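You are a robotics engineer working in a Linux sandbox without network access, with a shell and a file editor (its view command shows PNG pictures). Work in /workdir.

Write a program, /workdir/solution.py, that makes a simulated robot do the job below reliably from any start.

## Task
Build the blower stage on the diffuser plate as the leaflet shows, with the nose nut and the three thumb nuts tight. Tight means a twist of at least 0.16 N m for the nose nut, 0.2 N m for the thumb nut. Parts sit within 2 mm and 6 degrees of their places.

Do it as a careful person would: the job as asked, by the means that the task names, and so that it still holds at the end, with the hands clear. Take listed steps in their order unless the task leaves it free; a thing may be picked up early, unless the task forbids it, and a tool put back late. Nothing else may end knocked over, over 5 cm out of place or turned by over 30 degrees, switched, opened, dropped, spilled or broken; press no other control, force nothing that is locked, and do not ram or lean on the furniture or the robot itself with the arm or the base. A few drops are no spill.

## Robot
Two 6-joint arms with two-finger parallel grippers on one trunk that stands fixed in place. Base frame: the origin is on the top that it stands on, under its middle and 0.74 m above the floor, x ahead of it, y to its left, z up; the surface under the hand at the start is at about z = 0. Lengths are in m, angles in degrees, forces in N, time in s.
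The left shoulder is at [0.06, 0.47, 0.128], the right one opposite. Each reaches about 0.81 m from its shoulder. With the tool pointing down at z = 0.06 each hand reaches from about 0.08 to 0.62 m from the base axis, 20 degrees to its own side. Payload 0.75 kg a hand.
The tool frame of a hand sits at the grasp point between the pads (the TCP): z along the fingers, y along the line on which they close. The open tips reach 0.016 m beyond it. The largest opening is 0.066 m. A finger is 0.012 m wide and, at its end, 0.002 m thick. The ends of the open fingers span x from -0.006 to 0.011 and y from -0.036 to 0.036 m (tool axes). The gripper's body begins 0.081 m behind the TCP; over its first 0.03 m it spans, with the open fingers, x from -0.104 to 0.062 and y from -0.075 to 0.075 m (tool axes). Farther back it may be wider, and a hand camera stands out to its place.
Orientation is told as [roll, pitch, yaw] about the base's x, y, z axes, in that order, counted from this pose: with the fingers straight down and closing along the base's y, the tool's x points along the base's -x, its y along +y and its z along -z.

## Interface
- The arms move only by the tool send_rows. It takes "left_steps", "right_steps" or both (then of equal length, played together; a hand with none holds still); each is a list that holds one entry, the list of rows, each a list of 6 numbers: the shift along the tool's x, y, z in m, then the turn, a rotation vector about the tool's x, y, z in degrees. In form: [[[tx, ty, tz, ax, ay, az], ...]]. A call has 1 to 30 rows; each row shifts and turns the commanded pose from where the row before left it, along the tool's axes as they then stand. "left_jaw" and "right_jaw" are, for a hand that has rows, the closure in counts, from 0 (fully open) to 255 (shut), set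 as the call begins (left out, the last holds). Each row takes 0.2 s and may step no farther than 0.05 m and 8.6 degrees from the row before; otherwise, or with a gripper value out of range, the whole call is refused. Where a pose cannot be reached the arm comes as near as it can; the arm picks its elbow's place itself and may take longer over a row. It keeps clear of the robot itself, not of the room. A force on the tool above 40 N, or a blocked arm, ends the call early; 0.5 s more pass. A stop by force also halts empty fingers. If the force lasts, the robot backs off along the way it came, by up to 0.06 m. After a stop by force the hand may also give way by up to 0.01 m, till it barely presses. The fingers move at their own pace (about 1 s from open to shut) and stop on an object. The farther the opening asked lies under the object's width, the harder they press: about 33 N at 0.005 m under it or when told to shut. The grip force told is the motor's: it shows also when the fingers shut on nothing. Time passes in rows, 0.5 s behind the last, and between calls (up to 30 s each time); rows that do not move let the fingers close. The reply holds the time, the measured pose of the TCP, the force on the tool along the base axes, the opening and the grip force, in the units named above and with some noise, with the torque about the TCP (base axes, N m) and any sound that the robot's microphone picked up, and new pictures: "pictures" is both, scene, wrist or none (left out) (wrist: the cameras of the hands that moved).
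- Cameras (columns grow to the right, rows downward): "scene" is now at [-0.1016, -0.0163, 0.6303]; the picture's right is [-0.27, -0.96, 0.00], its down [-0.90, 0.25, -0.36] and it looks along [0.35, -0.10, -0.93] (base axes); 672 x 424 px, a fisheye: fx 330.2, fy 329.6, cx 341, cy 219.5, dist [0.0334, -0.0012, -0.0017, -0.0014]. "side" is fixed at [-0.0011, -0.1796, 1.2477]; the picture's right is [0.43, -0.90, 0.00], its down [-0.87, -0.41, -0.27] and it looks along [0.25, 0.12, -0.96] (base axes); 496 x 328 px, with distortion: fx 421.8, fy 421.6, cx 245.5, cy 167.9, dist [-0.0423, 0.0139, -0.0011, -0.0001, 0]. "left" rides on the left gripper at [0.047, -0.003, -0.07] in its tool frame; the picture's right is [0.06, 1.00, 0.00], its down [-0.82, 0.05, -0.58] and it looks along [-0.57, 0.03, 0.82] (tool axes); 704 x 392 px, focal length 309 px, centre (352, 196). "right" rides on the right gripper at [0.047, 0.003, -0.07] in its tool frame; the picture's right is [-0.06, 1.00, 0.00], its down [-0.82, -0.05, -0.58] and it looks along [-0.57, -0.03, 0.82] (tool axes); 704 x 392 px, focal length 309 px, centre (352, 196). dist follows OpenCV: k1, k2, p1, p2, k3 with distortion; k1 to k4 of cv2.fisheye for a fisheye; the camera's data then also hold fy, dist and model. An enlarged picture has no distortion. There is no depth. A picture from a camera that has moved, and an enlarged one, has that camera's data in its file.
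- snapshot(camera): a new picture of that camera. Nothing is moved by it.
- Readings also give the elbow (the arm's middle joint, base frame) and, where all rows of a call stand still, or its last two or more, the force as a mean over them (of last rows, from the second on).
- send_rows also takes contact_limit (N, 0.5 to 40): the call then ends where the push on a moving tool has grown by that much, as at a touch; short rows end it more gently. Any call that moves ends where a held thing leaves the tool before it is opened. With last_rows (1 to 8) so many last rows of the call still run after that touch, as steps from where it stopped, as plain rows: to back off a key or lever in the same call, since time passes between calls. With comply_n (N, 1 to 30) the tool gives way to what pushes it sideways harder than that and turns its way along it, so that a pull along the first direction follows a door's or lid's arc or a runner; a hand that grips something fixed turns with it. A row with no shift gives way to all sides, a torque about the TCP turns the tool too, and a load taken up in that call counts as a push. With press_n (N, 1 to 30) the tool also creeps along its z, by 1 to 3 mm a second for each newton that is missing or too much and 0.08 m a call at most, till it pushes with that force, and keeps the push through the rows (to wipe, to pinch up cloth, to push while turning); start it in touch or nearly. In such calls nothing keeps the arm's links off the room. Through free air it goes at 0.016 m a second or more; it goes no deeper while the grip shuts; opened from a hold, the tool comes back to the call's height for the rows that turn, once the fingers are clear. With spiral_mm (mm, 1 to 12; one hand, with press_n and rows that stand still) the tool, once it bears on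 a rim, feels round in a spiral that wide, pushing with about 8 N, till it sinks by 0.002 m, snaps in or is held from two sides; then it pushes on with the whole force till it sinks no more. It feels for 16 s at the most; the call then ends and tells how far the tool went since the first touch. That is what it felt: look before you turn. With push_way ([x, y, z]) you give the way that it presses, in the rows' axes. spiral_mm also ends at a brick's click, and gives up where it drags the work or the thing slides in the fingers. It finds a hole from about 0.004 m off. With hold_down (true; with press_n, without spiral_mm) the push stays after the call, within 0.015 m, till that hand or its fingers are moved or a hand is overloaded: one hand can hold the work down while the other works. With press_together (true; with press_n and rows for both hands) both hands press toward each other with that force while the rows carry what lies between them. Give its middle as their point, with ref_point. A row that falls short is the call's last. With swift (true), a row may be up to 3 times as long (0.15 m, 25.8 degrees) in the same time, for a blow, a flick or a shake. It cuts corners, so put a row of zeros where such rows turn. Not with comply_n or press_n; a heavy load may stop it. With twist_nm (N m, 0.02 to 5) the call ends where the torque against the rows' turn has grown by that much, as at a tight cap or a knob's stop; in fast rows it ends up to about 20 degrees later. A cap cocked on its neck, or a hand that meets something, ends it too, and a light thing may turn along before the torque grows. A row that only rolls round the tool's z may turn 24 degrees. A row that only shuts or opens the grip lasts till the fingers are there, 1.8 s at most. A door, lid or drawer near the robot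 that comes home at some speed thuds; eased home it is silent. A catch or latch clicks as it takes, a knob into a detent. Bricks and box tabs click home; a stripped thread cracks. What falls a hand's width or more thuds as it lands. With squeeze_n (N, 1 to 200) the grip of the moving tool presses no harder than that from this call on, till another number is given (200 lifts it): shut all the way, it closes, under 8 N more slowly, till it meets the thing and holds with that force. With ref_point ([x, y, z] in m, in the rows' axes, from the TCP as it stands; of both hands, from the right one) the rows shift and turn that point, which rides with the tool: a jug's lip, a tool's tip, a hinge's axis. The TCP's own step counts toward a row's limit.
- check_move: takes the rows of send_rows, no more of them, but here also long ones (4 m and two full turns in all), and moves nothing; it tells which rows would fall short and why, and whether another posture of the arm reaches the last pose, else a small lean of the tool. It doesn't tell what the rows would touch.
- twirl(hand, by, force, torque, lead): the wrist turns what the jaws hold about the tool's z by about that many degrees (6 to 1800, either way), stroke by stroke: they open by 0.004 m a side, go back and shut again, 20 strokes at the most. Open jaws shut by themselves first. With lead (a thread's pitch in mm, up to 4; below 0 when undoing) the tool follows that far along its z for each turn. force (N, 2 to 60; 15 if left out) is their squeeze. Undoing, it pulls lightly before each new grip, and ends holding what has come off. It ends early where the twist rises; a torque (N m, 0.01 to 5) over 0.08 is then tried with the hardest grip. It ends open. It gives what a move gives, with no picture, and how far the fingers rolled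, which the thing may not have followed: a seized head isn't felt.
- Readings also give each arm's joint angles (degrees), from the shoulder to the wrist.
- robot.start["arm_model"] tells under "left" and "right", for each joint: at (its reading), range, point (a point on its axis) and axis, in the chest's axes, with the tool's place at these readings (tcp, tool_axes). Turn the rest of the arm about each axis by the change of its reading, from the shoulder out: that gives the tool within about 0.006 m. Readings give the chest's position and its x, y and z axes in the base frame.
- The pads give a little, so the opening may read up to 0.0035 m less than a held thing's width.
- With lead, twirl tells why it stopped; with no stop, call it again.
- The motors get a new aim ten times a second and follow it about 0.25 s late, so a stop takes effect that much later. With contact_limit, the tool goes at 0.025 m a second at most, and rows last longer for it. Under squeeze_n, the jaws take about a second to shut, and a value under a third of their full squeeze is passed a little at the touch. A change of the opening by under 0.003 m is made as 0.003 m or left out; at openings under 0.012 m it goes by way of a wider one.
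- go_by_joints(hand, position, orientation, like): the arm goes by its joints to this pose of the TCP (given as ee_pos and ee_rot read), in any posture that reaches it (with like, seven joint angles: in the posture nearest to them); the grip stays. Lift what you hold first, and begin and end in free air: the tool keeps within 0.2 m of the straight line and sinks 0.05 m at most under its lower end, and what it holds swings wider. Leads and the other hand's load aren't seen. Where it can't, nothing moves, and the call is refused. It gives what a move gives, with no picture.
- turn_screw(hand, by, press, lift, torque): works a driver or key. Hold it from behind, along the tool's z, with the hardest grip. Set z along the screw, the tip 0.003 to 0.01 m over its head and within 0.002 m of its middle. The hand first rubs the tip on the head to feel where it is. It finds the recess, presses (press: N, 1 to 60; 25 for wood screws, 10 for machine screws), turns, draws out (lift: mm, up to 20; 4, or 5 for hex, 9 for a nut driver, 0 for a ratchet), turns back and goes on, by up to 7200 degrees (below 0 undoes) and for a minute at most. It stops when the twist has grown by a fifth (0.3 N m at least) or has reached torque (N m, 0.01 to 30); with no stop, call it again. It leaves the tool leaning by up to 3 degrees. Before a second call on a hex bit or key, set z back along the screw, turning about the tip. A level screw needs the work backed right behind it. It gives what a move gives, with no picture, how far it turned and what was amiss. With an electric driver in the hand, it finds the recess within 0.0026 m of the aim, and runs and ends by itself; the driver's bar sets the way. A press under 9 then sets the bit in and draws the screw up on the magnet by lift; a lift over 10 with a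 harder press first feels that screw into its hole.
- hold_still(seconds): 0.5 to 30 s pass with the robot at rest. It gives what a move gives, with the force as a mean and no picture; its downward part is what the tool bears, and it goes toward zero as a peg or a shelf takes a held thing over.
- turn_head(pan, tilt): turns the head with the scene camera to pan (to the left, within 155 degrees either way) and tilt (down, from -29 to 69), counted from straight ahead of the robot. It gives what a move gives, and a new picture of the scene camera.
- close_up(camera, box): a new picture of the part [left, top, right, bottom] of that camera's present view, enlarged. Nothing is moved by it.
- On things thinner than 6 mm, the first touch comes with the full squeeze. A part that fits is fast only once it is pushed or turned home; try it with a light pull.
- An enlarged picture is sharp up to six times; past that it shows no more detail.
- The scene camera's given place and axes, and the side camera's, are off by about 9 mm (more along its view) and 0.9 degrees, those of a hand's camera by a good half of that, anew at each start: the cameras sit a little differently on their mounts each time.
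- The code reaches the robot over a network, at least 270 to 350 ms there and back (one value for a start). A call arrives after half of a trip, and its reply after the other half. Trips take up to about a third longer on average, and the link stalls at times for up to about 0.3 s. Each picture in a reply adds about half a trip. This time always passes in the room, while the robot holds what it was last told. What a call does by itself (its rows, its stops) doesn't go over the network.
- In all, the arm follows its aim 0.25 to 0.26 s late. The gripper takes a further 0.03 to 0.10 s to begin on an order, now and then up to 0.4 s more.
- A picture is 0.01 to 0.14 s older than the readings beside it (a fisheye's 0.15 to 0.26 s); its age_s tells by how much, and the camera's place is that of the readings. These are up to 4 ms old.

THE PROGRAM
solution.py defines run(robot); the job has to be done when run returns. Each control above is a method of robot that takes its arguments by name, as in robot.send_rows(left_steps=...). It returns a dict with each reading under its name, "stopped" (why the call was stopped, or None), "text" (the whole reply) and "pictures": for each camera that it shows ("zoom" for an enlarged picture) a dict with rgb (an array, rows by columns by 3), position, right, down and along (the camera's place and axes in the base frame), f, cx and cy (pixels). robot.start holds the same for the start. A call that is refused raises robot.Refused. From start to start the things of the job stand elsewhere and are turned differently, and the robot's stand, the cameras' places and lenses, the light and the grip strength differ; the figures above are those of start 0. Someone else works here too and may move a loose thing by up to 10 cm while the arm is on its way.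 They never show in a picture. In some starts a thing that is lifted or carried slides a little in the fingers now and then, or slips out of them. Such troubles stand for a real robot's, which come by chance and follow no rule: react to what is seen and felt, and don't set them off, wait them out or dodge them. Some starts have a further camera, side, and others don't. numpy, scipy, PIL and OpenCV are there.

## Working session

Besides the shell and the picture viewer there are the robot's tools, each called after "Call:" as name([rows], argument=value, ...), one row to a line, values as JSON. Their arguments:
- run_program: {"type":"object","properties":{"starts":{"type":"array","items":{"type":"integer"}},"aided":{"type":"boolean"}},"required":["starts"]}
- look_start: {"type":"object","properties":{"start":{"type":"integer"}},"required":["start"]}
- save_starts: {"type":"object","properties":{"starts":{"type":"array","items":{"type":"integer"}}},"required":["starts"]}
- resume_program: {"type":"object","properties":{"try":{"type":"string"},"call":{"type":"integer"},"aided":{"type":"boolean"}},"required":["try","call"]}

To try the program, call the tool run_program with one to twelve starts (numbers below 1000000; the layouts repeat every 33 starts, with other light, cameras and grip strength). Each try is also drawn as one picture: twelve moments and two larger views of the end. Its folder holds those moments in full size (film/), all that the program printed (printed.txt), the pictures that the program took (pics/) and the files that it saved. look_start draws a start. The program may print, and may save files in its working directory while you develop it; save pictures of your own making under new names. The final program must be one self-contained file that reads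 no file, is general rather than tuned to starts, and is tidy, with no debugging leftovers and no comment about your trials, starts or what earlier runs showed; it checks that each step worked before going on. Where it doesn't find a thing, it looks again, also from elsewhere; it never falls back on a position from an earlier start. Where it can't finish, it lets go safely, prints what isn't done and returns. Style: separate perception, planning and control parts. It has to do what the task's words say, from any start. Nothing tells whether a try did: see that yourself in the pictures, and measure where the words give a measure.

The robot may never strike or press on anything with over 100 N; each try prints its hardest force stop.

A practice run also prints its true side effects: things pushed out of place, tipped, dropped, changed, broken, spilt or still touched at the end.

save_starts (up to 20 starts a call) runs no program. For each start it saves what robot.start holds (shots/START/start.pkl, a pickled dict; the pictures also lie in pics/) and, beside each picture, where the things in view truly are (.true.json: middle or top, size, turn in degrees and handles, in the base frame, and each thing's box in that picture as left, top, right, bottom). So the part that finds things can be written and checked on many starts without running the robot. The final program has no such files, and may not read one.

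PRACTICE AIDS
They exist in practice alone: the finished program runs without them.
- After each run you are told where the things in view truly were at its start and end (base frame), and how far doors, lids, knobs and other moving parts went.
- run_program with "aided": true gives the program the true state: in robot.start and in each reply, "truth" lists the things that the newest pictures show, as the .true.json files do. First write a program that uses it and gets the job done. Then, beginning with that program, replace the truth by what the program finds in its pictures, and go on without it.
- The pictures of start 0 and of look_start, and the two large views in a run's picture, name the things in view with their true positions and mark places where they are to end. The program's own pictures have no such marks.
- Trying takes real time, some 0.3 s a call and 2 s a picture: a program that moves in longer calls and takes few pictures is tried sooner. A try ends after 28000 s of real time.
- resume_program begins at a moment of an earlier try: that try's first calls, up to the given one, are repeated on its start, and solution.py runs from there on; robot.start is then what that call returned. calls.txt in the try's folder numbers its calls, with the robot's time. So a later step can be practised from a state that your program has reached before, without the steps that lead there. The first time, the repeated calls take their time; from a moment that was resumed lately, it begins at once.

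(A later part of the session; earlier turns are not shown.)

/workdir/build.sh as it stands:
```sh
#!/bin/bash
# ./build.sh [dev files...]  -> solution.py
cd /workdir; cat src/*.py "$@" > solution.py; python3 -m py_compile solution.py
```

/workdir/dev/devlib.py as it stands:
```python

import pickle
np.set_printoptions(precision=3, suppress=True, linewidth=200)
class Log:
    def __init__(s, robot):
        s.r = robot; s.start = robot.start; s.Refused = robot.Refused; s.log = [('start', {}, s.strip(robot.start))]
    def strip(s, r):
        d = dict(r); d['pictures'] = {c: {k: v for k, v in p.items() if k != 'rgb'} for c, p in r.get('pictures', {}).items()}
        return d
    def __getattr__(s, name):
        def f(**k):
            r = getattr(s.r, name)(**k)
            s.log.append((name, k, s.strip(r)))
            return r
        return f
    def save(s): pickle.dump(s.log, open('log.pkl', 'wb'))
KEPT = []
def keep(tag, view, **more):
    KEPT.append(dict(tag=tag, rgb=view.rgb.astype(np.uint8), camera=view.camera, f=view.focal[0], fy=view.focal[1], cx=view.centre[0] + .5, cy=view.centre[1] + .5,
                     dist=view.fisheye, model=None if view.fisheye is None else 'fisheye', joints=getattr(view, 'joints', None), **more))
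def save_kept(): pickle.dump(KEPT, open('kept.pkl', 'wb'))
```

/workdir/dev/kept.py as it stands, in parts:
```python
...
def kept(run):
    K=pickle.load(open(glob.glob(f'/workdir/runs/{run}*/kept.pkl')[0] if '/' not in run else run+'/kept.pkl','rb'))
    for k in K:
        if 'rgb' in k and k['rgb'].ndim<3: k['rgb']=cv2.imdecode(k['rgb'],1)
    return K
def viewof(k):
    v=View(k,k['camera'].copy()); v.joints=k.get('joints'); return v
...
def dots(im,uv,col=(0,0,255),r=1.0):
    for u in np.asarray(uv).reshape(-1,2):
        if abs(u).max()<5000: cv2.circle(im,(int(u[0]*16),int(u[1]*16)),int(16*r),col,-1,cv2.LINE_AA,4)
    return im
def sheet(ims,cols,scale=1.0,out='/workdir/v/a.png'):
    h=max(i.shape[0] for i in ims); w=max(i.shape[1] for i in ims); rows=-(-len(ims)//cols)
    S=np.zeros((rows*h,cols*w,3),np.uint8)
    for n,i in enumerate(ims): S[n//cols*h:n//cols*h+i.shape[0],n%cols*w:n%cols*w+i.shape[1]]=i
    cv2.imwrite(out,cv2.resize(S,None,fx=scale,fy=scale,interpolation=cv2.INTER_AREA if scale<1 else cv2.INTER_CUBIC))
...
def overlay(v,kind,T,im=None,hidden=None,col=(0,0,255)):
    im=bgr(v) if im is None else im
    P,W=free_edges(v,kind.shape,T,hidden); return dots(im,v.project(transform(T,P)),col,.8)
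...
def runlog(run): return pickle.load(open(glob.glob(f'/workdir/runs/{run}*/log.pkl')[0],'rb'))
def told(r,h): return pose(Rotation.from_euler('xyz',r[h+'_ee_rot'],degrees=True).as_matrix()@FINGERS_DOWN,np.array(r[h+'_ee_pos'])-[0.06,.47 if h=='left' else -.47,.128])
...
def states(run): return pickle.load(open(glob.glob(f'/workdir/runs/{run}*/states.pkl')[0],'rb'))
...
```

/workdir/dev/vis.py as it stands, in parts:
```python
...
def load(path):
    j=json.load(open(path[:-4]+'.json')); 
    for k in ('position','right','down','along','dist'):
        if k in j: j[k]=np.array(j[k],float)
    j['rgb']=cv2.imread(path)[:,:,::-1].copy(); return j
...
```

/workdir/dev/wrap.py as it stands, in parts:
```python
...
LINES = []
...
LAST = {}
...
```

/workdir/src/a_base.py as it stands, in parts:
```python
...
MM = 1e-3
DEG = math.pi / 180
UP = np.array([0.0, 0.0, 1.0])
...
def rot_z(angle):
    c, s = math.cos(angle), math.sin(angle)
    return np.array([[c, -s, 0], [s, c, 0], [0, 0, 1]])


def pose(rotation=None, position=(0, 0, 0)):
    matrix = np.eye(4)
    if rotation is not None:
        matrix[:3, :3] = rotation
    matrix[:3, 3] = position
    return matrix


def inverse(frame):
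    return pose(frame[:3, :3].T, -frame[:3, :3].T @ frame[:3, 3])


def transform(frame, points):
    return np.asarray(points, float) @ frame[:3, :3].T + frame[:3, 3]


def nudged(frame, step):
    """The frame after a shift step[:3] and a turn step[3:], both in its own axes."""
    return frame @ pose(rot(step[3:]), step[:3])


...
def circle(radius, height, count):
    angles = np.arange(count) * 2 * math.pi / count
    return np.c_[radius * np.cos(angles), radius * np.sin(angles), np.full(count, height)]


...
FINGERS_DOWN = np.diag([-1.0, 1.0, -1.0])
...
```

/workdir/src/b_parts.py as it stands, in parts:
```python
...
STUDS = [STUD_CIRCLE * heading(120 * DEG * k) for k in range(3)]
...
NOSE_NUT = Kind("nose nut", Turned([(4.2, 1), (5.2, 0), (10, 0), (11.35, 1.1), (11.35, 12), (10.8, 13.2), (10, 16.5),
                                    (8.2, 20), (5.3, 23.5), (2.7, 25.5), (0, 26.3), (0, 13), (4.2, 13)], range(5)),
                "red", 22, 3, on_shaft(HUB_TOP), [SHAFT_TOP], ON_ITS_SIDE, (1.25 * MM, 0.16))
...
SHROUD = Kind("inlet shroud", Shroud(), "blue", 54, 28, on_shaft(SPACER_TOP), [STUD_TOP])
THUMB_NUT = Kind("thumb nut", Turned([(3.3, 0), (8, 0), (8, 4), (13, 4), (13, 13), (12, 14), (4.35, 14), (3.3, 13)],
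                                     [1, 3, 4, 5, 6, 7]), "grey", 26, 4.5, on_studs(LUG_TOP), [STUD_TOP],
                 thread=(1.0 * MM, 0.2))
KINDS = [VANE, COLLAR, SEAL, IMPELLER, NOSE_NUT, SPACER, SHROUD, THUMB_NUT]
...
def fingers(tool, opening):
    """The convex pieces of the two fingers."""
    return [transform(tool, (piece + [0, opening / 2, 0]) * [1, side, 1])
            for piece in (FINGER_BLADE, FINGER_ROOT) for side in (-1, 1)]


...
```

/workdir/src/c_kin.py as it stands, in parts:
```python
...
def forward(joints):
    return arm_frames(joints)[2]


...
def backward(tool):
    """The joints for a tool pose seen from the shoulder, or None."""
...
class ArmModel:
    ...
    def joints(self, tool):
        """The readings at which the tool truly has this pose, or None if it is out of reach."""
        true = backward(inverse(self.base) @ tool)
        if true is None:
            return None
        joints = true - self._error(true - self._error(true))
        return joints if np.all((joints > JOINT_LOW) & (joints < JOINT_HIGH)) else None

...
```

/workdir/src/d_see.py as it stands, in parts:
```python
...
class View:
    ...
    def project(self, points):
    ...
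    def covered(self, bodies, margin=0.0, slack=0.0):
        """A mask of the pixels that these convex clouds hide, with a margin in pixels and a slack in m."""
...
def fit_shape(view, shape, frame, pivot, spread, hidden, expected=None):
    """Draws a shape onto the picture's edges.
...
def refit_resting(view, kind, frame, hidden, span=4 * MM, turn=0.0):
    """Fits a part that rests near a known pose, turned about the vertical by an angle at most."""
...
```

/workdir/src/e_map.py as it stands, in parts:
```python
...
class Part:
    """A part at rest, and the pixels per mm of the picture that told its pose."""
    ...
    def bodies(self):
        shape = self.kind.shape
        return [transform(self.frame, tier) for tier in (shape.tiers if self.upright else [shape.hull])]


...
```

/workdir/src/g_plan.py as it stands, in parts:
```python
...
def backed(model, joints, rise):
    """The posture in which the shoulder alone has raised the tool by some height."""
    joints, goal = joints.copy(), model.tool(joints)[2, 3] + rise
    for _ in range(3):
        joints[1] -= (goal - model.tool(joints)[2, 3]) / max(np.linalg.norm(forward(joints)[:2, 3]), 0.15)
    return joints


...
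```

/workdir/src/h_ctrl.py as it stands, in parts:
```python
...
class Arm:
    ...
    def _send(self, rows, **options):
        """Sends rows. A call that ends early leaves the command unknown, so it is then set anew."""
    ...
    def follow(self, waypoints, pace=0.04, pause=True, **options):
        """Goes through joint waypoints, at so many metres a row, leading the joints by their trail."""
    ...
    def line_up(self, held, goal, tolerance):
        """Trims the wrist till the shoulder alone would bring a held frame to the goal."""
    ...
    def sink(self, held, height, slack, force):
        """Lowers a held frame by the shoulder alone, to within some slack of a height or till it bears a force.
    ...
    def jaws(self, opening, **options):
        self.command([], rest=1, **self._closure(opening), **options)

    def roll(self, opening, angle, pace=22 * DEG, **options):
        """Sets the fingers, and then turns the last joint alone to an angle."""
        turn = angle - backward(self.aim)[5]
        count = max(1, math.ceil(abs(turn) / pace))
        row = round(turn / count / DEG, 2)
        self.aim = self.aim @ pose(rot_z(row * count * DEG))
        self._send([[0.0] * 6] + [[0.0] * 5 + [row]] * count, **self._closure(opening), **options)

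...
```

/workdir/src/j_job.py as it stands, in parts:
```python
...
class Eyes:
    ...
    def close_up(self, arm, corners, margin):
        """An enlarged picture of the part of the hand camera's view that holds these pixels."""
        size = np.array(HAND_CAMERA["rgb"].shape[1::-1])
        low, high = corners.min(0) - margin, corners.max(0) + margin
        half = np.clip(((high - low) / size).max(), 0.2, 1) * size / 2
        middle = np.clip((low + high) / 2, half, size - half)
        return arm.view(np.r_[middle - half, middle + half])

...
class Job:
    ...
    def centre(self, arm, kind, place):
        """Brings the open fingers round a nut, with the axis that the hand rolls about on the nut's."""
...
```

View /workdir/runs/028_start28/film.png

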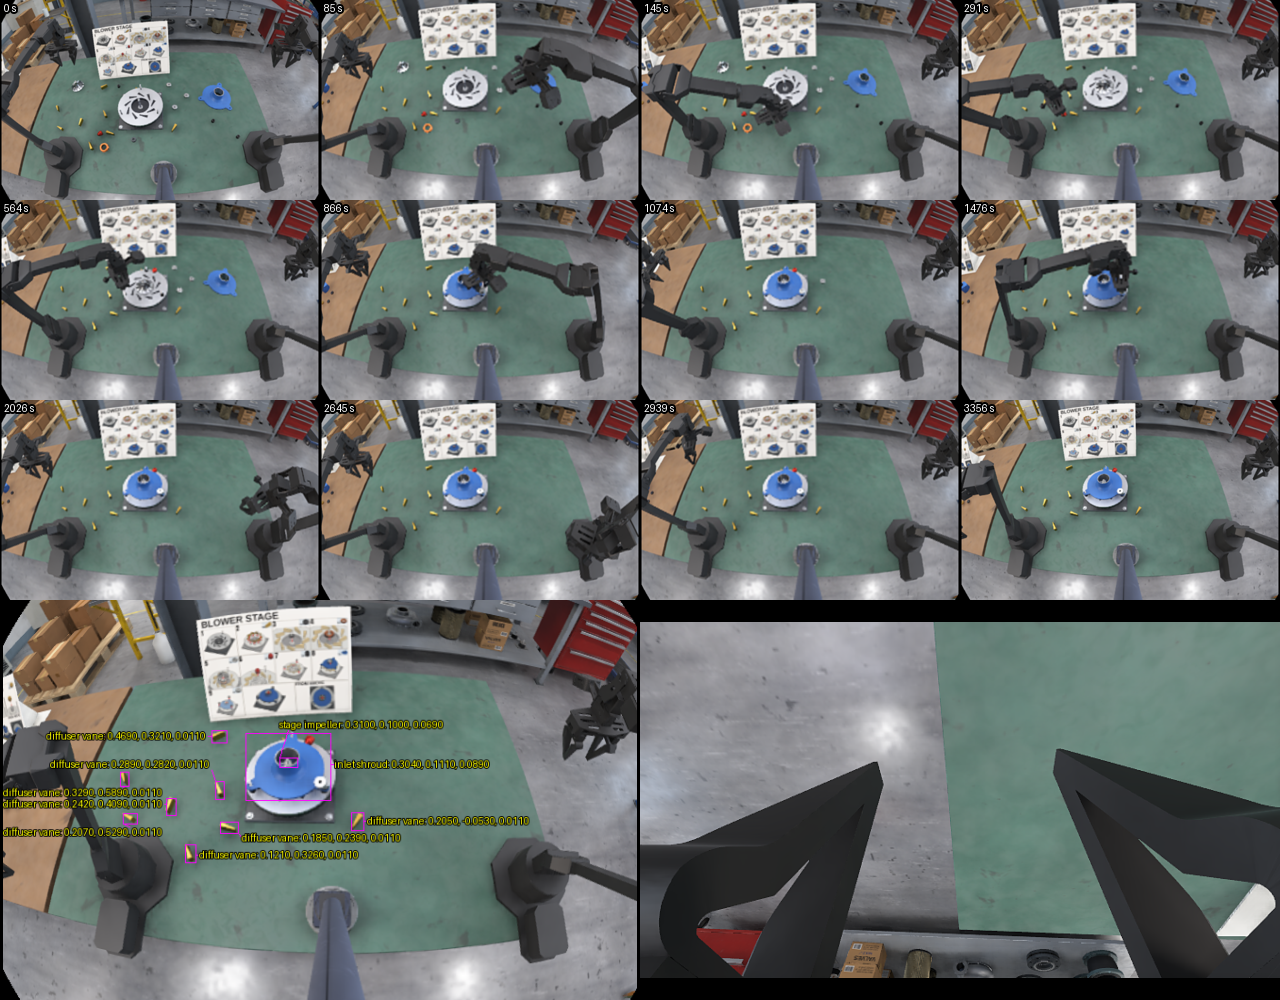

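```bash
cd /workdir && python3 - <<'EOF'
exec(open('/workdir/dev/kept.py').read())
def dumpc(run,a,b):
    L=runlog(run); print('==',run)
    for i in range(a,b+1):
        n,k,r=L[i]; h=k.get('hand') or ('left' if 'left_steps' in k else 'right')
        rows=np.array(k.get(h+'_steps',[[[0]*6]])[0])
        ex=[l[:150] for l in r['text'].split('\n') if not l.startswith(('left_','right_','chest','head','clock','left joints','right joints'))]
        print(i,n,h,r.get('clock'),len(rows),'maxstep',np.linalg.norm(rows[:,:3],axis=1).max().round(3),k.get(h+'_jaw'),r.get(h+'_ee_pos'),r.get(h+'_opening'),r.get(h+'_grasp_force'),ex)
dumpc('028_start28',117,122); dumpc('028_start28',507,512); dumpc('028_start3',108,113); dumpc('028_start13',226,233)
EOF
grep -v " id " runs/028_start3/lines.txt | sed -n 2,28p | cut -c1-200
```

```text
== 028_start28
117 send_rows left 243.0 1 maxstep 0.0 255 [0.4942, 0.5086, 0.0527] 0.017 32.5 []
118 send_rows left 244.2 2 maxstep 0.025 None [0.4956, 0.5082, 0.0756] 0.017 33.2 []
119 send_rows left 246.4 30 maxstep 0.029 None [0.4967, 0.508, 0.1625] 0.0 26.0 ['stopped in row 4 (left hand): the held thing left the tool; the commanded pose is now the measured one']
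120 hold_still right 247.8 1 maxstep 0.0 None [0.2449, -0.4994, 0.2488] 0.0659 0.1 []
121 go_by_joints left 248.8 1 maxstep 0.0 None [0.4968, 0.5079, 0.1628] 0.0 25.9 []
122 send_rows left 251.4 1 maxstep 0.0 0 [0.4968, 0.5081, 0.163] 0.0659 0.0 []
== 028_start28
507 send_rows right 939.5 1 maxstep 0.0 255 [0.467, -0.0489, 0.0228] 0.0246 32.8 []
508 send_rows right 940.7 2 maxstep 0.012 None [0.4675, -0.0481, 0.0465] 0.0246 32.8 []
509 send_rows right 943.1 30 maxstep 0.036 None [0.4699, -0.0432, 0.1311] 0.0 26.2 ['stopped in row 6 (right hand): the held thing left the tool; the commanded pose is now the measured one']
510 hold_still right 944.4 1 maxstep 0.0 None [0.4699, -0.0432, 0.1309] 0.0 26.0 []
511 go_by_joints right 945.4 1 maxstep 0.0 None [0.4699, -0.0432, 0.1309] 0.0 25.5 []
512 send_rows right 948.0 1 maxstep 0.0 0 [0.4699, -0.0432, 0.131] 0.0659 0.0 []
== 028_start3
108 send_rows left 239.8 1 maxstep 0.0 255 [0.3636, 0.2772, 0.0534] 0.0172 23.6 []
109 send_rows left 241.0 2 maxstep 0.022 None [0.3658, 0.277, 0.0789] 0.0135 0.0 []
110 send_rows left 242.5 24 maxstep 0.039 None [0.3667, 0.277, 0.0851] 0.0 19.1 ['stopped in row 1 (left hand): the held thing left the tool; the commanded pose is now the measured one']
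111 hold_still right 244.0 1 maxstep 0.0 None [0.246, -0.499, 0.2476] 0.0591 0.0 []
112 go_by_joints left 245.1 1 maxstep 0.0 None [0.3669, 0.2773, 0.0849] 0.0 19.2 []
113 send_rows left 247.7 1 maxstep 0.0 0 [0.3672, 0.2775, 0.0849] 0.066 0.1 []
== 028_start13
226 hold_still right 452.5 1 maxstep 0.0 None [0.2458, -0.5001, 0.2478] 0.066 0.0 []
227 go_by_joints left 453.5 1 maxstep 0.0 None [0.3241, 0.0117, 0.1182] 0.0 21.7 []
228 send_rows left 454.5 1 maxstep 0.0 None [0.3241, 0.0116, 0.1185] 0.0 21.6 []
229 send_rows left 456.5 1 maxstep 0.0 178 [0.3243, 0.0125, 0.118] 0.0201 0.0 []
230 send_rows left 458.2 4 maxstep 0.011 None [0.3233, 0.0096, 0.1633] 0.0201 0.1 []
231 send_rows left 461.3 1 maxstep 0.0 0 [0.3226, 0.0087, 0.1622] 0.0656 0.0 []
232 send_rows left 464.3 11 maxstep 0.038 None [0.3964, 0.2799, 0.2379] 0.0656 0.1 []
233 send_rows left 467.8 12 maxstep 0.035 None [0.2214, 0.0321, 0.243] 0.0656 0.0 []
   124 #46 MOVE 1 shaft collar left lean -19 spin 0 w 22 from [-217.  292.] to [ 0.  0. 36.] cost 2.3
   133 #48   confirm 0.88 [-1.2  1.  -0.   0.   0.   0. ] v 37
   141 #54   picked 20.8
   147 #55   sight True [ 0.5 -0.2 -0.1] [ 0.2 -0.2 -0.1]
   147 #56   held 0.91 [-0.1 -0.1  0.6  0.1 -0.  -0. ] v 39
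   154 #61   sink [0.6 0.1 4.5] -> [-0.  -0.1 -7.5 -0.3  0.6 -0. ] aim -6.5
   164 #69   sink [ -0.5  -0.  -66.2] -> [  0.5   0.3 -66.6  -0.2   0.3   0. ] aim -69.9
   168 #72   seated True 0.68 [ 0.2  0.3  0.1  0.  -0.   0. ] v 40
   168 #72 MOVE 2 labyrinth seal right lean 0 spin 150 w 41 from [-111.  193.] to [ 0.  0. 32.] cost 3.0
   184 #76   confirm 0.83 [ 0.  1. -0.  0.  0.  0.] v 41
   192 #81   picked 39.9
   200 #83   sight True [-0.3  0.4  0. ] [-0.1  0.2 -0. ]
   200 #84   held 0.67 [ 0.8  0.  -5.6 -0.4 -0.3  0. ] v 43
   204 #87   sink [-1.   0.6  4.4] -> [ 0.8 -0.2 -7.9 -0.3  0.3 -0.3] aim -6.5
   212 #94   sink [-0.9  0.2  2.3] -> [-0.6  0.  -3.5 -0.8  0.3 -0.4] aim -6.5
   214 #96   sink [-0.6  0.  -3.5] -> [-0.7  0.  -3.5 -0.8  0.3 -0.4] aim -6.5
   219 #99   seated True 0.67 [-0.4  0.4  0.   0.  -0.  -0. ] v 44
   219 #99 MOVE 3 impeller left lean -19 spin 240 w 18 from [ 52. 375.] to [ 0.  0. 46.] cost 2.7
   232 #102   confirm 0.75 [1.6 0.3 0.2 0.  0.  0. ] v 45
   241 #109   picked 13.5
   245 #112 TROUBLE the left arm was stopped: stopped in row 1 (left hand): the held thing left the tool; the commanded pose is now the measured one
   257 #117 searched [9, 0, 0, 1, 1, 3, 1, 3]
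   257 #117 MOVE 5 impeller left lean -26 spin 240 w 18 from [ 52. 373.] to [ 0.  0. 46.] cost 2.9
   269 #120   confirm 0.75 [0.9 0.9 0.1 0.  0.  0. ] v 49
   276 #126   picked 17.2
   282 #127   sight False False False
   282 #128   held 0.62 [-0.  -0.2 -0.   0.  -0.2 -0. ] v 51
```

```bash
cd /workdir && cut -c1-250 runs/025_start0/printed.txt | head -34; grep -rn "twirl" runs/02[23]*/calls.txt | head; python3 - <<'EOF'
import pickle,glob
for f in glob.glob('/workdir/runs/02[2-5]*/log.pkl'):
    for n,k,r in pickle.load(open(f,'rb')):
        if n=='twirl': print(f,k,[l for l in r['text'].split('\n') if not l.startswith(('left_','right_','chest','head','left joints','right joints'))],[x for x in r if not x.startswith(('left','right'))])
EOF
```

```text
turn 206.2 [ -2.4   1.6 100.1] q6 154.4 lag -0.61 T 0.05 F [-8.3, 16.4, 9.3] 0.0205 32.6 []
turn 248.0 [ 0.1 -0.  99.1] q6 154.2 lag -0.75 T 0.0 F [2.8, -5.2, 6.0] 0.0208 33.0 []
turn 281.1 [-0.2  0.2 93.7] q6 154.3 lag -0.77 T 0.02 F [-0.3, 1.9, 0.1] 0.0205 33.1 []
turn 292.1 [-4.8  2.8 89.6] q6 -36.1 lag 0.0 T -0.27 F [-4.8, 7.6, 2.8] 0.0205 32.9 ['stopped in row 9 (left hand): the torque grew by the amount ']
turns 5.908548346684203
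grip 309.1 [ 7.2  0.  98.5] q6 -63.5 lag -1.35 T -0.02 F [-7.0, 17.1, -9.1] 0.0208 33.2 []
0.5 1 -2.16/0.10 -2.36/0.14 -2.23/0.15 -2.45/0.15 -2.45/0.16 -2.08/0.16 -2.47/0.17 -2.45/0.15 -2.19/0.18
end 320.0 [  6.8  -3.4 100. ] q6 -37.3 lag -2.19 T 0.18 F [1.6, -3.1, -0.9] 0.0208 33.1 []
grip 338.7 [ 10.3  -1.2 115.5] q6 -64.2 lag -1.3 T 0.02 F [2.7, -0.7, -1.2] 0.0 25.2 []
2 1 -1.59/0.02 -1.68/0.01 -1.95/0.01 -1.87/0.01 -1.73/0.02 -1.57/0.00 -1.79/-0.02 -1.81/0.01 -1.81/0.03
end 349.6 [  7.1  -3.3 117.5] q6 -37.7 lag -1.81 T 0.03 F [3.3, -5.6, 0.6] 0.0 25.9 []
grip 368.9 [  8.3  -3.5 115.8] q6 -64.8 lag -1.32 T 0.02 F [3.9, -5.4, -0.1] 0.0 25.7 []
3.5 1 -1.55/0.02 -1.58/0.04 -1.69/-0.02 -1.81/0.02 -1.70/0.02 -1.74/0.04 -1.77/0.02 -1.75/-0.01 -1.79/0.04
end 379.8 [  6.8  -2.7 118.6] q6 -38.3 lag -1.79 T 0.04 F [-3.6, 6.6, -4.4] 0.0 25.8 []
grip 399.1 [  8.2  -3.2 122.9] q6 -64.8 lag -1.36 T -0.05 F [1.4, -1.6, -0.1] 0.0 26.2 []
0.5 -5 -1.94/0.01 -1.83/0.04 -1.73/0.04 -1.73/0.02 -1.53/0.02 -1.81/0.00 -1.53/0.05 -1.72/0.02 -1.71/0.03
end 410.4 [  7.1  -5.2 123.2] q6 -38.1 lag -1.71 T 0.03 F [4.8, -9.9, 4.8] 0.0 26.1 []
grip 429.8 [ 10.9  -1.4 120.8] q6 -64.1 lag -1.08 T 0.02 F [4.0, -3.0, 1.3] 0.0 25.9 []
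2 -5 -1.69/0.00 -1.41/0.01 -1.87/0.00 -1.53/0.01 -1.75/0.01 -1.78/0.04 -1.78/0.00 -1.59/0.03 -1.83/0.04
end 441.1 [  7.6  -3.1 124.2] q6 -37.8 lag -1.83 T 0.04 F [4.6, -7.3, 3.9] 0.0 25.6 []
twirl 461.8 [  8.   -4.2 118.6] q6 -64.5 lag -1.21 T -0.01 F [-0.8, 0.6, -1.8] 0.0 25.6 ['fingers rolled: 0.0', 'strokes: 0', 'stopped: the jaws are shut, and hold nothing']
['fingers rolled: 0.0', 'strokes: 0', 'stopped: the jaws are shut, and hold nothing']
spacer sleeve pick [-0.9 -0.4 -1.7 -0.1 -0.2 -0.1] 0.76 [-151.5 -174.8   -0.3] 0.0149 482.8
 held 0.82 [ 0.8  0.3  0.4 -0.1 -0.2 -0. ]
 try [-0.1  0.   4.6] [-0.7  0.3 -9.4  0.   1.3  0.1]
 seat [-0.7 -0.2  0.3 -0.1  0.7 -0.1]
spacer sleeve pick [ 0.4 -0.   1.8  0.   0.8 -0.1] 0.75 [140.9 -67.9   0.1] 0.0149 517.3
 held 0.87 [ 0.7  0.3  0.4 -0.1 -0.3  0. ]
 try [0.3 0.  6.4] [-0.4  0.1 -7.1 -0.4  0.6  0.4]
 seat [ 1.   0.3  0.3 -0.   0.3  0.1]
spacer sleeve pick [ 0.   0.2 -0.3  0.1  0.2 -0.1] 0.76 [-221.3 -300.7   -0.3] 0.0145 547.9
 held 0.69 [ 0.4  0.3  0.3 -0.1 -0.5 -0. ]
 try [0.5 0.3 5.3] [ 0.3 -0.2 -4.3 -0.5  0.3  0.2]
 seat [-0.2 -0.3  0.7  0.   0.5 -0.2]
runs/023_start0/calls.txt:143:143 245.5 s twirl
/workdir/runs/023_start0/log.pkl {'hand': 'left', 'by': 720, 'force': 15, 'torque': 0.25, 'lead': 1.25} ['clock: 245.5', 'stopped: the force on the tool changed by as much as was asked; the commanded pose is now the measured one', 'fingers rolled: 162.0', 'strokes: 3'] ['stopped', 'text', 'clock', 'chest position', 'chest axes', 'head pan, tilt', 'fingers rolled', 'strokes', 'pictures']
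/workdir/runs/025_start0/log.pkl {'hand': 'left', 'by': 60, 'force': 60, 'torque': 0.3} ['clock: 461.8', 'fingers rolled: 0.0', 'strokes: 0', 'stopped: the jaws are shut, and hold nothing'] ['stopped', 'text', 'clock', 'chest position', 'chest axes', 'head pan, tilt', 'fingers rolled', 'strokes', 'pictures']
```

```bash
cd /workdir && cat > dev/mkres.py <<'EOF'
# usage: mkres.py run call [stateindex] -> dev/res.py with RESUME
exec(open('/workdir/dev/kept.py').read())
import base64
run,call=sys.argv[1],int(sys.argv[2]); S=states(run)
s=S[int(sys.argv[3])][1] if len(sys.argv)>3 else [x for t,x in S if x['call']<=call][-1]
for h in s['arms']:
    aim=None
    for i,(n,k,r) in enumerate(runlog(run)[:call+1]):
        if n=='go_by_joints' and k['hand']==h: aim=told({h+'_ee_pos':k['position'],h+'_ee_rot':k['orientation']},h)
        if n=='send_rows' and h+'_steps' in k:
            for row in k[h+'_steps'][0]: aim=nudged(aim,np.r_[row[:3],np.radians(row[3:])])
    if aim is not None: s['arms'][h]['aim']=aim
open('/workdir/dev/res.py','w').write(f"import base64\nRESUME = pickle.loads(base64.b64decode({base64.b64encode(pickle.dumps(s))!r}))\n")
print([(i,t,x['call']) for i,(t,x) in enumerate(S)], 'took', s['call'])
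EOF
python3 dev/mkres.py 028_start9 233 8; sed -n 230,236p runs/028_start9/calls.txt
cat > dev/m_t.py <<'EOF'
def extra(r): return [l for l in r['text'].split('\n') if not l.startswith(('left_', 'right_', 'chest', 'head', 'clock', 'left joints', 'right joints'))]
def trial(j, a, kind, seat, x, dz, n=9, step=3):
    held = pose(FINGERS_DOWN, [x * MM, 0, 15.5 * MM + kind.tips + dz * MM]); place = seat[:3, 3]
    if (a.tool @ held)[2, 3] < place[2] - 2 * MM: a.follow([backed(a.model, a.joints, place[2] - (a.tool @ held)[2, 3] + 3 * MM)], rest=0)
    a.sink(held, place[2], 1.2 * MM, 3); F = a.tool @ held; a.line_up(held, pose(F[:3, :3], [*place[:2], F[2, 3]]), .4 * MM)
    p0 = transform(inverse(a.tool), place); a.jaws(0); p1 = transform(inverse(a.tool), place); out = []
    for k in range(n):
        a.aim = a.aim @ pose(rot_z(step * DEG)); a._send([[0, 0, 0, 0, 0, step]] + [[0.] * 6] * 3)
        T = -np.dot(a.reply[a.side + '_ft_torque'], (a.shoulder @ forward(a.joints))[:3, 2]); p = transform(inverse(a.tool), place)
        out.append(f"{T:.2f}/{(a.joints - backward(a.aim))[5] / DEG:.1f}/{p[0] / MM:.1f}")
        if abs(p[0] - p1[0]) > 3 * MM: break
    print(x, dz, (p0 / MM).round(1), (p1 / MM).round(1), a.opening, ' '.join(out))
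    a.roll(kind.width + 9 * MM, -130 * DEG)
def main(j):
    a = j.arms['right']; kind = NOSE_NUT; seat = kind.seats[0]; LAST['goal'] = seat
    for x, dz in ((1, 0), (1, 0), (4, 0), (4, -2), (1, -2), (1, -6), (4, -6), (4, 3), (7, 0), (2.5, -10)): trial(j, a, kind, seat, x, dz)
    j.centre(a, kind, seat[:3, 3]); t = a.reply['clock']
    r = a.robot.twirl(hand='right', by=60, force=60, torque=0.16, lead=1.25); print(r['clock'] - t, extra(r))
    r = a.robot.twirl(hand='right', by=60, force=60, torque=0.3, lead=1.25); print(r['clock'] - t, extra(r))
EOF
./build.sh dev/devlib.py dev/res.py dev/wrap.py dev/m_t.py
```

```text
[(0, 'search', 19), (1, 'shaft collar', 48), (2, 'labyrinth seal', 68), (3, 'impeller', 106), (4, 'nose nut', 154), (5, 'nose nut', 168), (6, 'search', 171), (7, 'nose nut', 174), (8, 'search', 243), (9, 'search', 324), (10, 'search', 406), (11, 'search', 483), (12, 'search', 568), (13, 'search', 655)] took 243
230 453.4 s send_rows
231 454.5 s send_rows
232 458.8 s send_rows
233 463.0 s send_rows
234 464.2 s send_rows
235 465.4 s send_rows
236 466.5 s send_rows
```

Call:
resume_program(try="028_start9", call=233)

```text
start 9: the program ran to its end; ended at 709 s after 146 calls; force stops 0; side effects: none; picture: runs/029_start9/film.png
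truly, at the start (base frame, m): diffuser vane middle [0.212, 0.142, 0.011], turned 79.0 degrees; diffuser vane middle [0.299, 0.081, 0.011], turned -159.0 degrees; diffuser vane middle [0.293, 0.375, 0.011], turned 145.0 degrees; diffuser vane middle [0.414, 0.003, 0.011], turned -21.0 degrees; diffuser vane middle [0.326, 0.133, 0.011], turned 23.0 degrees; diffuser vane middle [0.06, 0.184, 0.011], turned -60.0 degrees; diffuser vane middle [0.055, -0.094, 0.011], turned -113.0 degrees; diffuser vane middle [0.245, 0.036, 0.011], turned 168.0 degrees; diffuser vane middle [0.094, 0.038, 0.011], turned -70.0 degrees; shaft collar middle [0.175, 0.27, 0.005], turned 122.0 degrees; labyrinth seal middle [0.316, 0.293, 0.006], turned -148.0 degrees; stage impeller middle [0.487, 0.2, 0.023], turned 71.0 degrees; inlet shroud middle [0.332, -0.565, 0.023], turned -143.0 degrees; spacer sleeve middle [0.354, 0.069, 0.008], turned 87.0 degrees; spacer sleeve middle [0.431, -0.193, 0.008], turned 110.0 degrees; spacer sleeve middle [0.291, -0.405, 0.008], turned -89.0 degrees
truly, at the end (base frame, m): diffuser vane middle [0.212, 0.142, 0.011], turned 79.0 degrees; diffuser vane middle [0.299, 0.081, 0.011], turned -159.0 degrees; diffuser vane middle [0.293, 0.375, 0.011], turned 145.0 degrees; diffuser vane middle [0.414, 0.003, 0.011], turned -21.0 degrees; diffuser vane middle [0.326, 0.133, 0.011], turned 23.0 degrees; diffuser vane middle [0.06, 0.184, 0.011], turned -60.0 degrees; diffuser vane middle [0.055, -0.094, 0.011], turned -113.0 degrees; diffuser vane middle [0.245, 0.036, 0.011], turned 168.0 degrees; diffuser vane middle [0.094, 0.038, 0.011], turned -70.0 degrees; shaft collar middle [0.26, -0.1, 0.041], turned 28.0 degrees; labyrinth seal middle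 [0.26, -0.1, 0.038], turned 93.0 degrees; stage impeller middle [0.26, -0.1, 0.069], turned 36.0 degrees; inlet shroud middle [0.332, -0.565, 0.023], turned -143.0 degrees; spacer sleeve middle [0.354, 0.069, 0.008], turned 87.0 degrees; spacer sleeve middle [0.291, -0.405, 0.008], turned -89.0 degrees; nose nut middle [0.26, -0.1, 0.105], turned 110.0 degrees
1 0 [ 0.7  0.2 18.7] [ 0.9 -0.4 18.7] 0.0208 0.19/-0.6/1.1 0.13/-0.6/1.3 0.16/-0.7/1.5 0.13/-0.5/1.6 0.13/-0.7/1.8 0.04/-0.5/2.0 0.08/-0.6/2.0 0.14/-0.6/1.4 0.20/-0.7/1.6
1 0 [ 1.1  0.3 19.2] [ 0.7 -0.8 19.1] 0.0211 0.15/-1.0/0.7 0.17/-0.9/0.8 0.15/-0.8/1.0 0.16/-0.5/1.3 0.11/-0.6/1.4 0.12/-0.7/1.4 0.19/-1.1/1.3 0.21/-1.1/1.1 0.21/-1.3/0.9
4 0 [ 3.6  0.1 19.2] [ 3.3 -0.7 19.2] 0.0211 0.19/-0.9/3.2 0.18/-1.0/2.9 0.21/-0.8/2.7 0.14/-0.7/2.7 0.14/-0.7/2.8 0.13/-0.6/2.9 0.13/-1.1/2.9 0.20/-0.9/2.8 0.21/-1.4/2.8
4 -2 [ 3.7  0.3 16.8] [ 3.8 -0.6 16.8] 0.0211 0.11/-0.9/3.9 0.13/-0.5/4.0 0.15/-0.7/4.1 0.14/-0.9/4.1 0.11/-0.6/4.4 0.09/-0.4/4.0 0.12/-0.9/4.3 0.11/-0.9/3.9 0.18/-1.2/4.3
1 -2 [ 0.9 -0.2 17.8] [ 0.7 -0.6 18.2] 0.0208 0.16/-0.6/0.7 0.12/-0.8/0.7 0.19/-0.7/0.7 0.12/-0.7/0.5 0.13/-0.4/0.5 0.11/-0.4/0.4 0.12/-0.6/0.3 0.18/-0.7/-0.2 0.22/-0.8/-0.7
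1 -6 [ 0.5  0.1 12.2] [ 0.3 -0.7 12.4] 0.0208 0.09/-0.6/0.3 0.19/-0.7/0.3 0.17/-0.7/0.2 0.16/-1.0/0.1 0.14/-0.7/-0.0 0.17/-0.7/-0.3 0.11/-0.3/-0.3 0.13/-0.7/-0.4 0.20/-0.8/-0.9
4 -6 [ 3.6 -0.2 13.6] [ 3.6 -0.7 13.7] 0.0208 0.14/-0.6/3.6 0.17/-0.6/3.8 0.19/-0.9/4.0 0.20/-1.0/4.1 0.12/-0.8/4.0 0.15/-1.0/4.3 0.07/-1.1/4.6 0.16/-0.8/4.3 0.20/-1.1/4.8
4 3 [ 3.4  0.1 19.8] [ 3.2 -0.8 20.2] 0.0211 0.11/-0.5/3.5 0.12/-0.7/3.0 0.12/-0.9/3.3 0.17/-0.6/3.3 0.10/-0.5/3.7 0.10/-0.4/3.3 0.10/-0.4/3.5 0.17/-0.7/3.6 0.14/-0.5/3.3
7 0 [ 7. -0. 19.] [ 6.8 -1.1 19.3] 0.0211 0.13/-0.5/6.3 0.21/-0.8/5.7 0.16/-0.7/5.9 0.20/-1.1/5.5 0.14/-0.6/5.7 0.16/-1.0/5.9 0.22/-1.0/6.5 0.17/-0.6/6.8 0.24/-1.3/7.3
2.5 -10 [ 2.1 -0.   9. ] [ 2.  -0.7  8.7] 0.0208 0.12/-0.5/2.1 0.15/-0.7/2.2 0.21/-0.8/2.3 0.15/-0.7/2.1 0.14/-0.8/2.3 0.18/-1.0/2.7 0.13/-0.9/2.9 0.10/-0.7/3.0 0.17/-0.4/3.3
14.600000000000023 ['fingers rolled: 33.0', 'strokes: 2', 'stopped: the twist at the wrist rose to the torque asked for']
23.200000000000045 ['fingers rolled: 60.0', 'strokes: 1']
clock 709.1 calls 147 pics 0 real 616 cpu 1 seated 3
```

```bash
cd /workdir && cat > dev/m_t.py <<'EOF'
def extra(r): return [l for l in r['text'].split('\n') if not l.startswith(('left_', 'right_', 'chest', 'head', 'clock', 'left joints', 'right joints'))]
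def truth(a, name='nose'):
    r = a.robot.close_up(camera=a.side, box=[282, 120, 422, 200]); t = [t for t in r['truth'] if name in str(t)]
    if not LAST.get('shown'): print(t[:1]); LAST['shown'] = 1
    return [t[0][k] for k in t[0] if 'turn' in k or 'yaw' in k][0] if t else None
def goto(j, a, kind, seat, x, dz):
    held = pose(FINGERS_DOWN, [x * MM, 0, 15.5 * MM + kind.tips + dz * MM]); place = seat[:3, 3]
    if (a.tool @ held)[2, 3] < place[2] - 2 * MM: a.follow([backed(a.model, a.joints, place[2] - (a.tool @ held)[2, 3] + 3 * MM)], rest=0)
    a.sink(held, place[2], 1.2 * MM, 3); F = a.tool @ held; a.line_up(held, pose(F[:3, :3], [*place[:2], F[2, 3]]), .4 * MM)
def tq(a): return -np.dot(a.reply[a.side + '_ft_torque'], (a.shoulder @ forward(a.joints))[:3, 2])
def turn(a, rows):
    a.aim = a.aim @ pose(rot_z(sum(rows) * DEG)); a._send([[0, 0, 0, 0, 0, r] for r in rows])
def main(j):
    a = j.arms['right']; kind = NOSE_NUT; seat = kind.seats[0]; LAST['goal'] = seat; op = kind.width + 9 * MM
    print('start', truth(a)); a.roll(op, -60 * DEG); goto(j, a, kind, seat, 2, 0); a.jaws(0); turn(a, [-3] * 15); print('undone', truth(a)); out = []
    for k in range(24):
        turn(a, [3]); out.append(f"{a.joints[5] / DEG:.0f}:{truth(a)}:{tq(a):.2f}:{(a.joints - backward(a.aim))[5] / DEG:.1f}")
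    print(' '.join(out))
    for x, dz, rows in ((2, 0, [1.5] * 30), (2, 0, [1.5] * 30), (4, 0, [1.5] * 30), (3, -6, [1.5] * 30), (3, -10, [1.5] * 30), (4, 3, [1.5] * 30), (3, -3, [8] * 5), (3, -3, [22] * 2), (3, -3, [22] * 2), (3, -8, [22] * 3)):
        a.roll(op, (-130 + 7 * len(LINES)) % 60 * DEG - 120 * DEG); goto(j, a, kind, seat, x, dz); a.jaws(0); turn(a, rows)
        print(x, dz, rows[0], len(rows), '->', truth(a), round(tq(a), 2), (transform(inverse(a.tool), seat[:3, 3]) / MM).round(1))
    a.roll(op, -100 * DEG); goto(j, a, kind, seat, 2, 0)
    r = a.robot.twirl(hand='right', by=90, force=60, torque=0.3, lead=1.25); print(extra(r)[:3], truth(a))
EOF
./build.sh dev/devlib.py dev/res.py dev/wrap.py dev/m_t.py
```

```text
(no output)
```

Call:
resume_program(try="028_start9", call=233, aided=true)

```text
start 9: the program ran to its end; ended at 675 s after 152 calls; force stops 0; side effects: none; picture: runs/030_start9/film.png
truly, at the start (base frame, m): diffuser vane middle [0.212, 0.142, 0.011], turned 79.0 degrees; diffuser vane middle [0.299, 0.081, 0.011], turned -159.0 degrees; diffuser vane middle [0.293, 0.375, 0.011], turned 145.0 degrees; diffuser vane middle [0.414, 0.003, 0.011], turned -21.0 degrees; diffuser vane middle [0.326, 0.133, 0.011], turned 23.0 degrees; diffuser vane middle [0.06, 0.184, 0.011], turned -60.0 degrees; diffuser vane middle [0.055, -0.094, 0.011], turned -113.0 degrees; diffuser vane middle [0.245, 0.036, 0.011], turned 168.0 degrees; diffuser vane middle [0.094, 0.038, 0.011], turned -70.0 degrees; shaft collar middle [0.175, 0.27, 0.005], turned 122.0 degrees; labyrinth seal middle [0.316, 0.293, 0.006], turned -148.0 degrees; stage impeller middle [0.487, 0.2, 0.023], turned 71.0 degrees; inlet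 shroud middle [0.332, -0.565, 0.023], turned -143.0 degrees; spacer sleeve middle [0.354, 0.069, 0.008], turned 87.0 degrees; spacer sleeve middle [0.431, -0.193, 0.008], turned 110.0 degrees; spacer sleeve middle [0.291, -0.405, 0.008], turned -89.0 degrees
truly, at the end (base frame, m): diffuser vane middle [0.212, 0.142, 0.011], turned 79.0 degrees; diffuser vane middle [0.299, 0.081, 0.011], turned -159.0 degrees; diffuser vane middle [0.293, 0.375, 0.011], turned 145.0 degrees; diffuser vane middle [0.414, 0.003, 0.011], turned -21.0 degrees; diffuser vane middle [0.326, 0.133, 0.011], turned 23.0 degrees; diffuser vane middle [0.06, 0.184, 0.011], turned -60.0 degrees; diffuser vane middle [0.055, -0.094, 0.011], turned -113.0 degrees; diffuser vane middle [0.245, 0.036, 0.011], turned 168.0 degrees; diffuser vane middle [0.094, 0.038, 0.011], turned -70.0 degrees; stage impeller middle [0.26, -0.1, 0.069], turned 37.0 degrees; inlet shroud middle [0.332, -0.565, 0.023], turned -143.0 degrees; spacer sleeve middle [0.354, 0.069, 0.008], turned 87.0 degrees; spacer sleeve middle [0.291, -0.405, 0.008], turned -89.0 degrees; nose nut middle [0.26, -0.1, 0.105], turned 113.0 degrees; thumb nut middle [0.319, -0.356, 0.008], turned -150.0 degrees; thumb nut middle [0.4, -0.266, 0.008], turned -110.0 degrees
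[{'name': 'nose nut', 'centre': [0.26, -0.1, 0.105], 'size': [0.022, 0.022, 0.026], 'yaw': 119.0, 'tilt': 0, 'foot_top_z': [0.092, 0.119]}]
start 119.0
undone 135.0
-103:133.0:-0.03:-0.3 -100:130.0:0.00:-0.4 -97:127.0:-0.02:-0.3 -94:125.0:0.03:-0.4 -91:124.0:0.06:-0.7 -88:123.0:0.06:-0.6 -86:122.0:0.13:-1.0 -83:122.0:0.15:-1.0 -80:122.0:0.15:-0.8 -76:122.0:0.06:-0.7 -73:121.0:0.10:-0.7 -70:121.0:0.14:-0.7 -68:121.0:0.11:-1.0 -65:121.0:0.17:-0.9 -62:120.0:0.24:-1.3 -59:120.0:0.18:-0.7 -56:120.0:0.18:-0.8 -53:120.0:0.10:-0.9 -49:120.0:0.09:-0.6 -46:120.0:0.08:-0.7 -43:119.0:0.12:-0.7 -41:119.0:0.19:-1.0 -38:119.0:0.14:-0.9 -35:119.0:0.15:-1.0
2 0 1.5 30 -> 118.0 0.26 [ 0.4 -0.1 19.5]
2 0 1.5 30 -> 117.0 0.17 [ 4.2 -0.9 21.3]
4 0 1.5 30 -> 116.0 0.28 [ 6.4 -0.9 18.9]
3 -6 1.5 30 -> 115.0 0.25 [ 2.4 -0.6 13.5]
3 -10 1.5 30 -> 115.0 0.1 [ 1.6 -0.5  9.2]
4 3 1.5 30 -> 114.0 0.22 [-4.1 -0.6 19.1]
3 -3 8 5 -> 113.0 0.04 [ 1.9 -0.4 15.8]
3 -3 22 2 -> 113.0 0.18 [ 2.5 -0.4 17.4]
3 -3 22 2 -> 113.0 0.15 [ 2.2 -0.3 16.5]
3 -8 22 3 -> 113.0 0.18 [ 1.8 -0.7 12.8]
['fingers rolled: 90.0', 'strokes: 2'] 113.0
clock 674.4 calls 153 pics 0 real 499 cpu 1 seated 3
```

```bash
cd /workdir
python3 - <<'EOF'
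exec(open('/workdir/dev/kept.py').read())
K=kept('028_start28'); S=states('028_start28'); ims=[]
seat=[f for k,f,d in S[-1][1]['seated'] if KINDS[k] is SHROUD][0]
for i in (77,79,80,81,82,84,85,135,136,148,149):
    k=K[i]; v=viewof(k); hand=fingers(k['tool'],k['opening'])+(Part(KINDS[k['load'][0]],k['tool']@k['load'][1]).bodies() if k['load'] else [])
    hid=v.covered(hand,3); f=refit_resting(v,SHROUD,seat,hid,3*MM)
    print(i,k['side'],round(f.share,2),(transform(f.frame,transform(inverse(seat),STUDS[2]+UP*.072))-STUDS[2]-UP*.072)/MM,f.sigma[:3]/MM)
    im=overlay(v,SHROUD,seat,None,hid,(0,255,255)); dots(im,v.project(np.vstack([circle(3*MM,z,16)+STUDS[2] for z in (.072,.0895)])),(0,0,255),.8); ims.append(im)
sheet([ims[i] for i in (1,2,3,10)],2)
EOF
```

```text
77 right 0.58 [-0.017 -0.121  0.647] [0.099 0.193 0.215]
79 right 0.9 [-0.069 -0.249 -0.093] [0.337 0.225 0.574]
80 right 0.0 [0. 0. 0.] [inf inf inf]
81 right 0.0 [0. 0. 0.] [inf inf inf]
82 right 0.0 [0. 0. 0.] [inf inf inf]
84 right 0.73 [ 0.008 -0.127 -0.126] [0.352 0.234 0.582]
85 right 0.0 [0. 0. 0.] [inf inf inf]
135 right 0.8 [-0.051 -0.301 -0.098] [0.358 0.246 0.59 ]
136 right 0.0 [0. 0. 0.] [inf inf inf]
148 left 0.59 [ 0.75  -0.659  0.178] [0.133 0.171 0.257]
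149 left 0.0 [0. 0. 0.] [inf inf inf]
```

View /workdir/v/a.png

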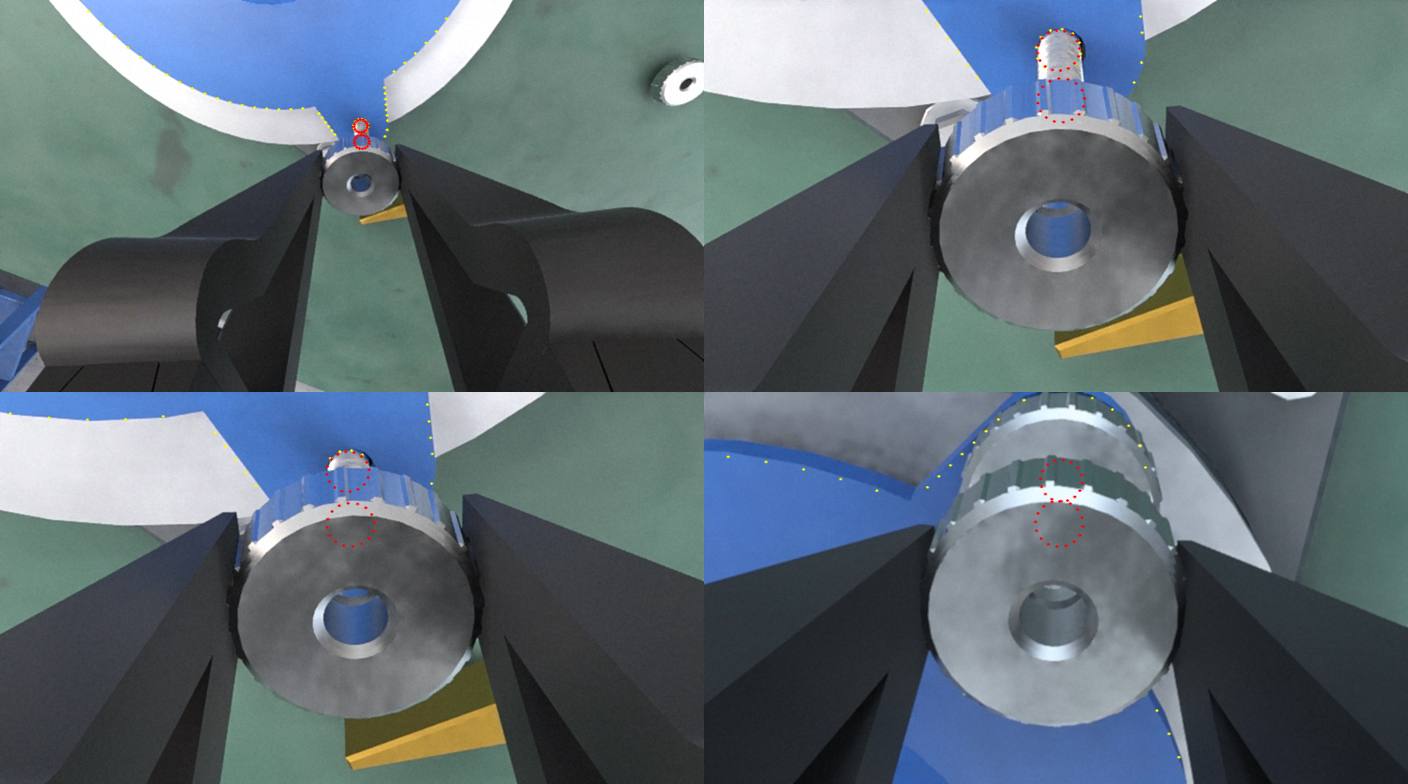

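```bash
cd /workdir && grep -rhs -o '"name": "thumb nut"[^}]*' shots runs/03*/pics start0 2>/dev/null | head -3; python3 - <<'EOF'
import pickle,glob
seen=set()
for f in glob.glob('/workdir/runs/0*/log.pkl'):
    try: L=pickle.load(open(f,'rb'))
    except Exception: continue
    for n,k,r in L:
        for t in r.get('truth',[]) if isinstance(r,dict) else []:
            if t['name'] not in seen: seen.add(t['name']); print(f[-22:],t)
EOF
python3 - <<'EOF'
exec(open('/workdir/dev/kept.py').read())
# resting thumb nuts: free z
K=kept('028_start28')
for i in (78,83,90,134,147):
    k=K[i]; v=viewof(k); f=k['fits'][-1]; hid=v.covered(fingers(k['tool'],k['opening']),3)
    r=fit_shape(v,THUMB_NUT.shape,f[2],pose(None,f[2][:3,3]),[5*MM,5*MM,5*MM,.003,.003,.1],hid); print(i,(r.frame[:3,3]/MM).round(1),r.sigma[2]/MM,round(r.share,2))
EOF
```

```text
ns/026_start13/log.pkl {'name': 'diffuser vane', 'centre': [0.229, 0.143, 0.011], 'size': [0.038, 0.012, 0.021], 'yaw': -37.0, 'tilt': 0, 'foot_top_z': [0.0, 0.021]}
ns/026_start13/log.pkl {'name': 'shaft collar', 'centre': [0.501, 0.418, 0.005], 'size': [0.022, 0.022, 0.01], 'yaw': -80.0, 'tilt': 0, 'foot_top_z': [0.0, 0.01]}
ns/026_start13/log.pkl {'name': 'labyrinth seal', 'centre': [0.371, 0.354, 0.006], 'size': [0.041, 0.041, 0.012], 'yaw': -121.0, 'tilt': 0, 'foot_top_z': [0.0, 0.012]}
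ns/026_start13/log.pkl {'name': 'stage impeller', 'centre': [0.604, 0.263, 0.023], 'size': [0.08, 0.08, 0.046], 'yaw': -166.0, 'tilt': 0, 'foot_top_z': [0.0, 0.046]}
ns/026_start13/log.pkl {'name': 'inlet shroud', 'centre': [0.481, -0.411, 0.023], 'size': [0.187, 0.186, 0.046], 'yaw': -114.0, 'tilt': 0, 'foot_top_z': [0.0, 0.046]}
ns/026_start13/log.pkl {'name': 'spacer sleeve', 'centre': [0.331, -0.139, 0.008], 'size': [0.016, 0.016, 0.016], 'yaw': 160.0, 'tilt': 0, 'foot_top_z': [0.0, 0.016]}
ns/026_start18/log.pkl {'name': 'nose nut', 'centre': [0.315, 0.31, 0.011], 'size': [0.022, 0.022, 0.026], 'yaw': 21.0, 'tilt': 90, 'foot_top_z': [0.0, 0.022]}
uns/030_start9/log.pkl {'name': 'thumb nut', 'centre': [0.319, -0.356, 0.008], 'size': [0.026, 0.026, 0.015], 'yaw': -150.0, 'tilt': 0, 'foot_top_z': [0.0, 0.015]}
78 [   8.1 -163.6    0.8] 0.7808133983220846 0.56
83 [  77.5 -229.7    1.3] 0.7962575704501499 0.64
90 [ 153.2 -143.     1.6] 0.7508507823073696 0.63
134 [  62.6 -182.1    0.9] 0.7682239548403892 0.6
147 [-127.7 -196.     2.1] 0.5974846360619761 0.58
```

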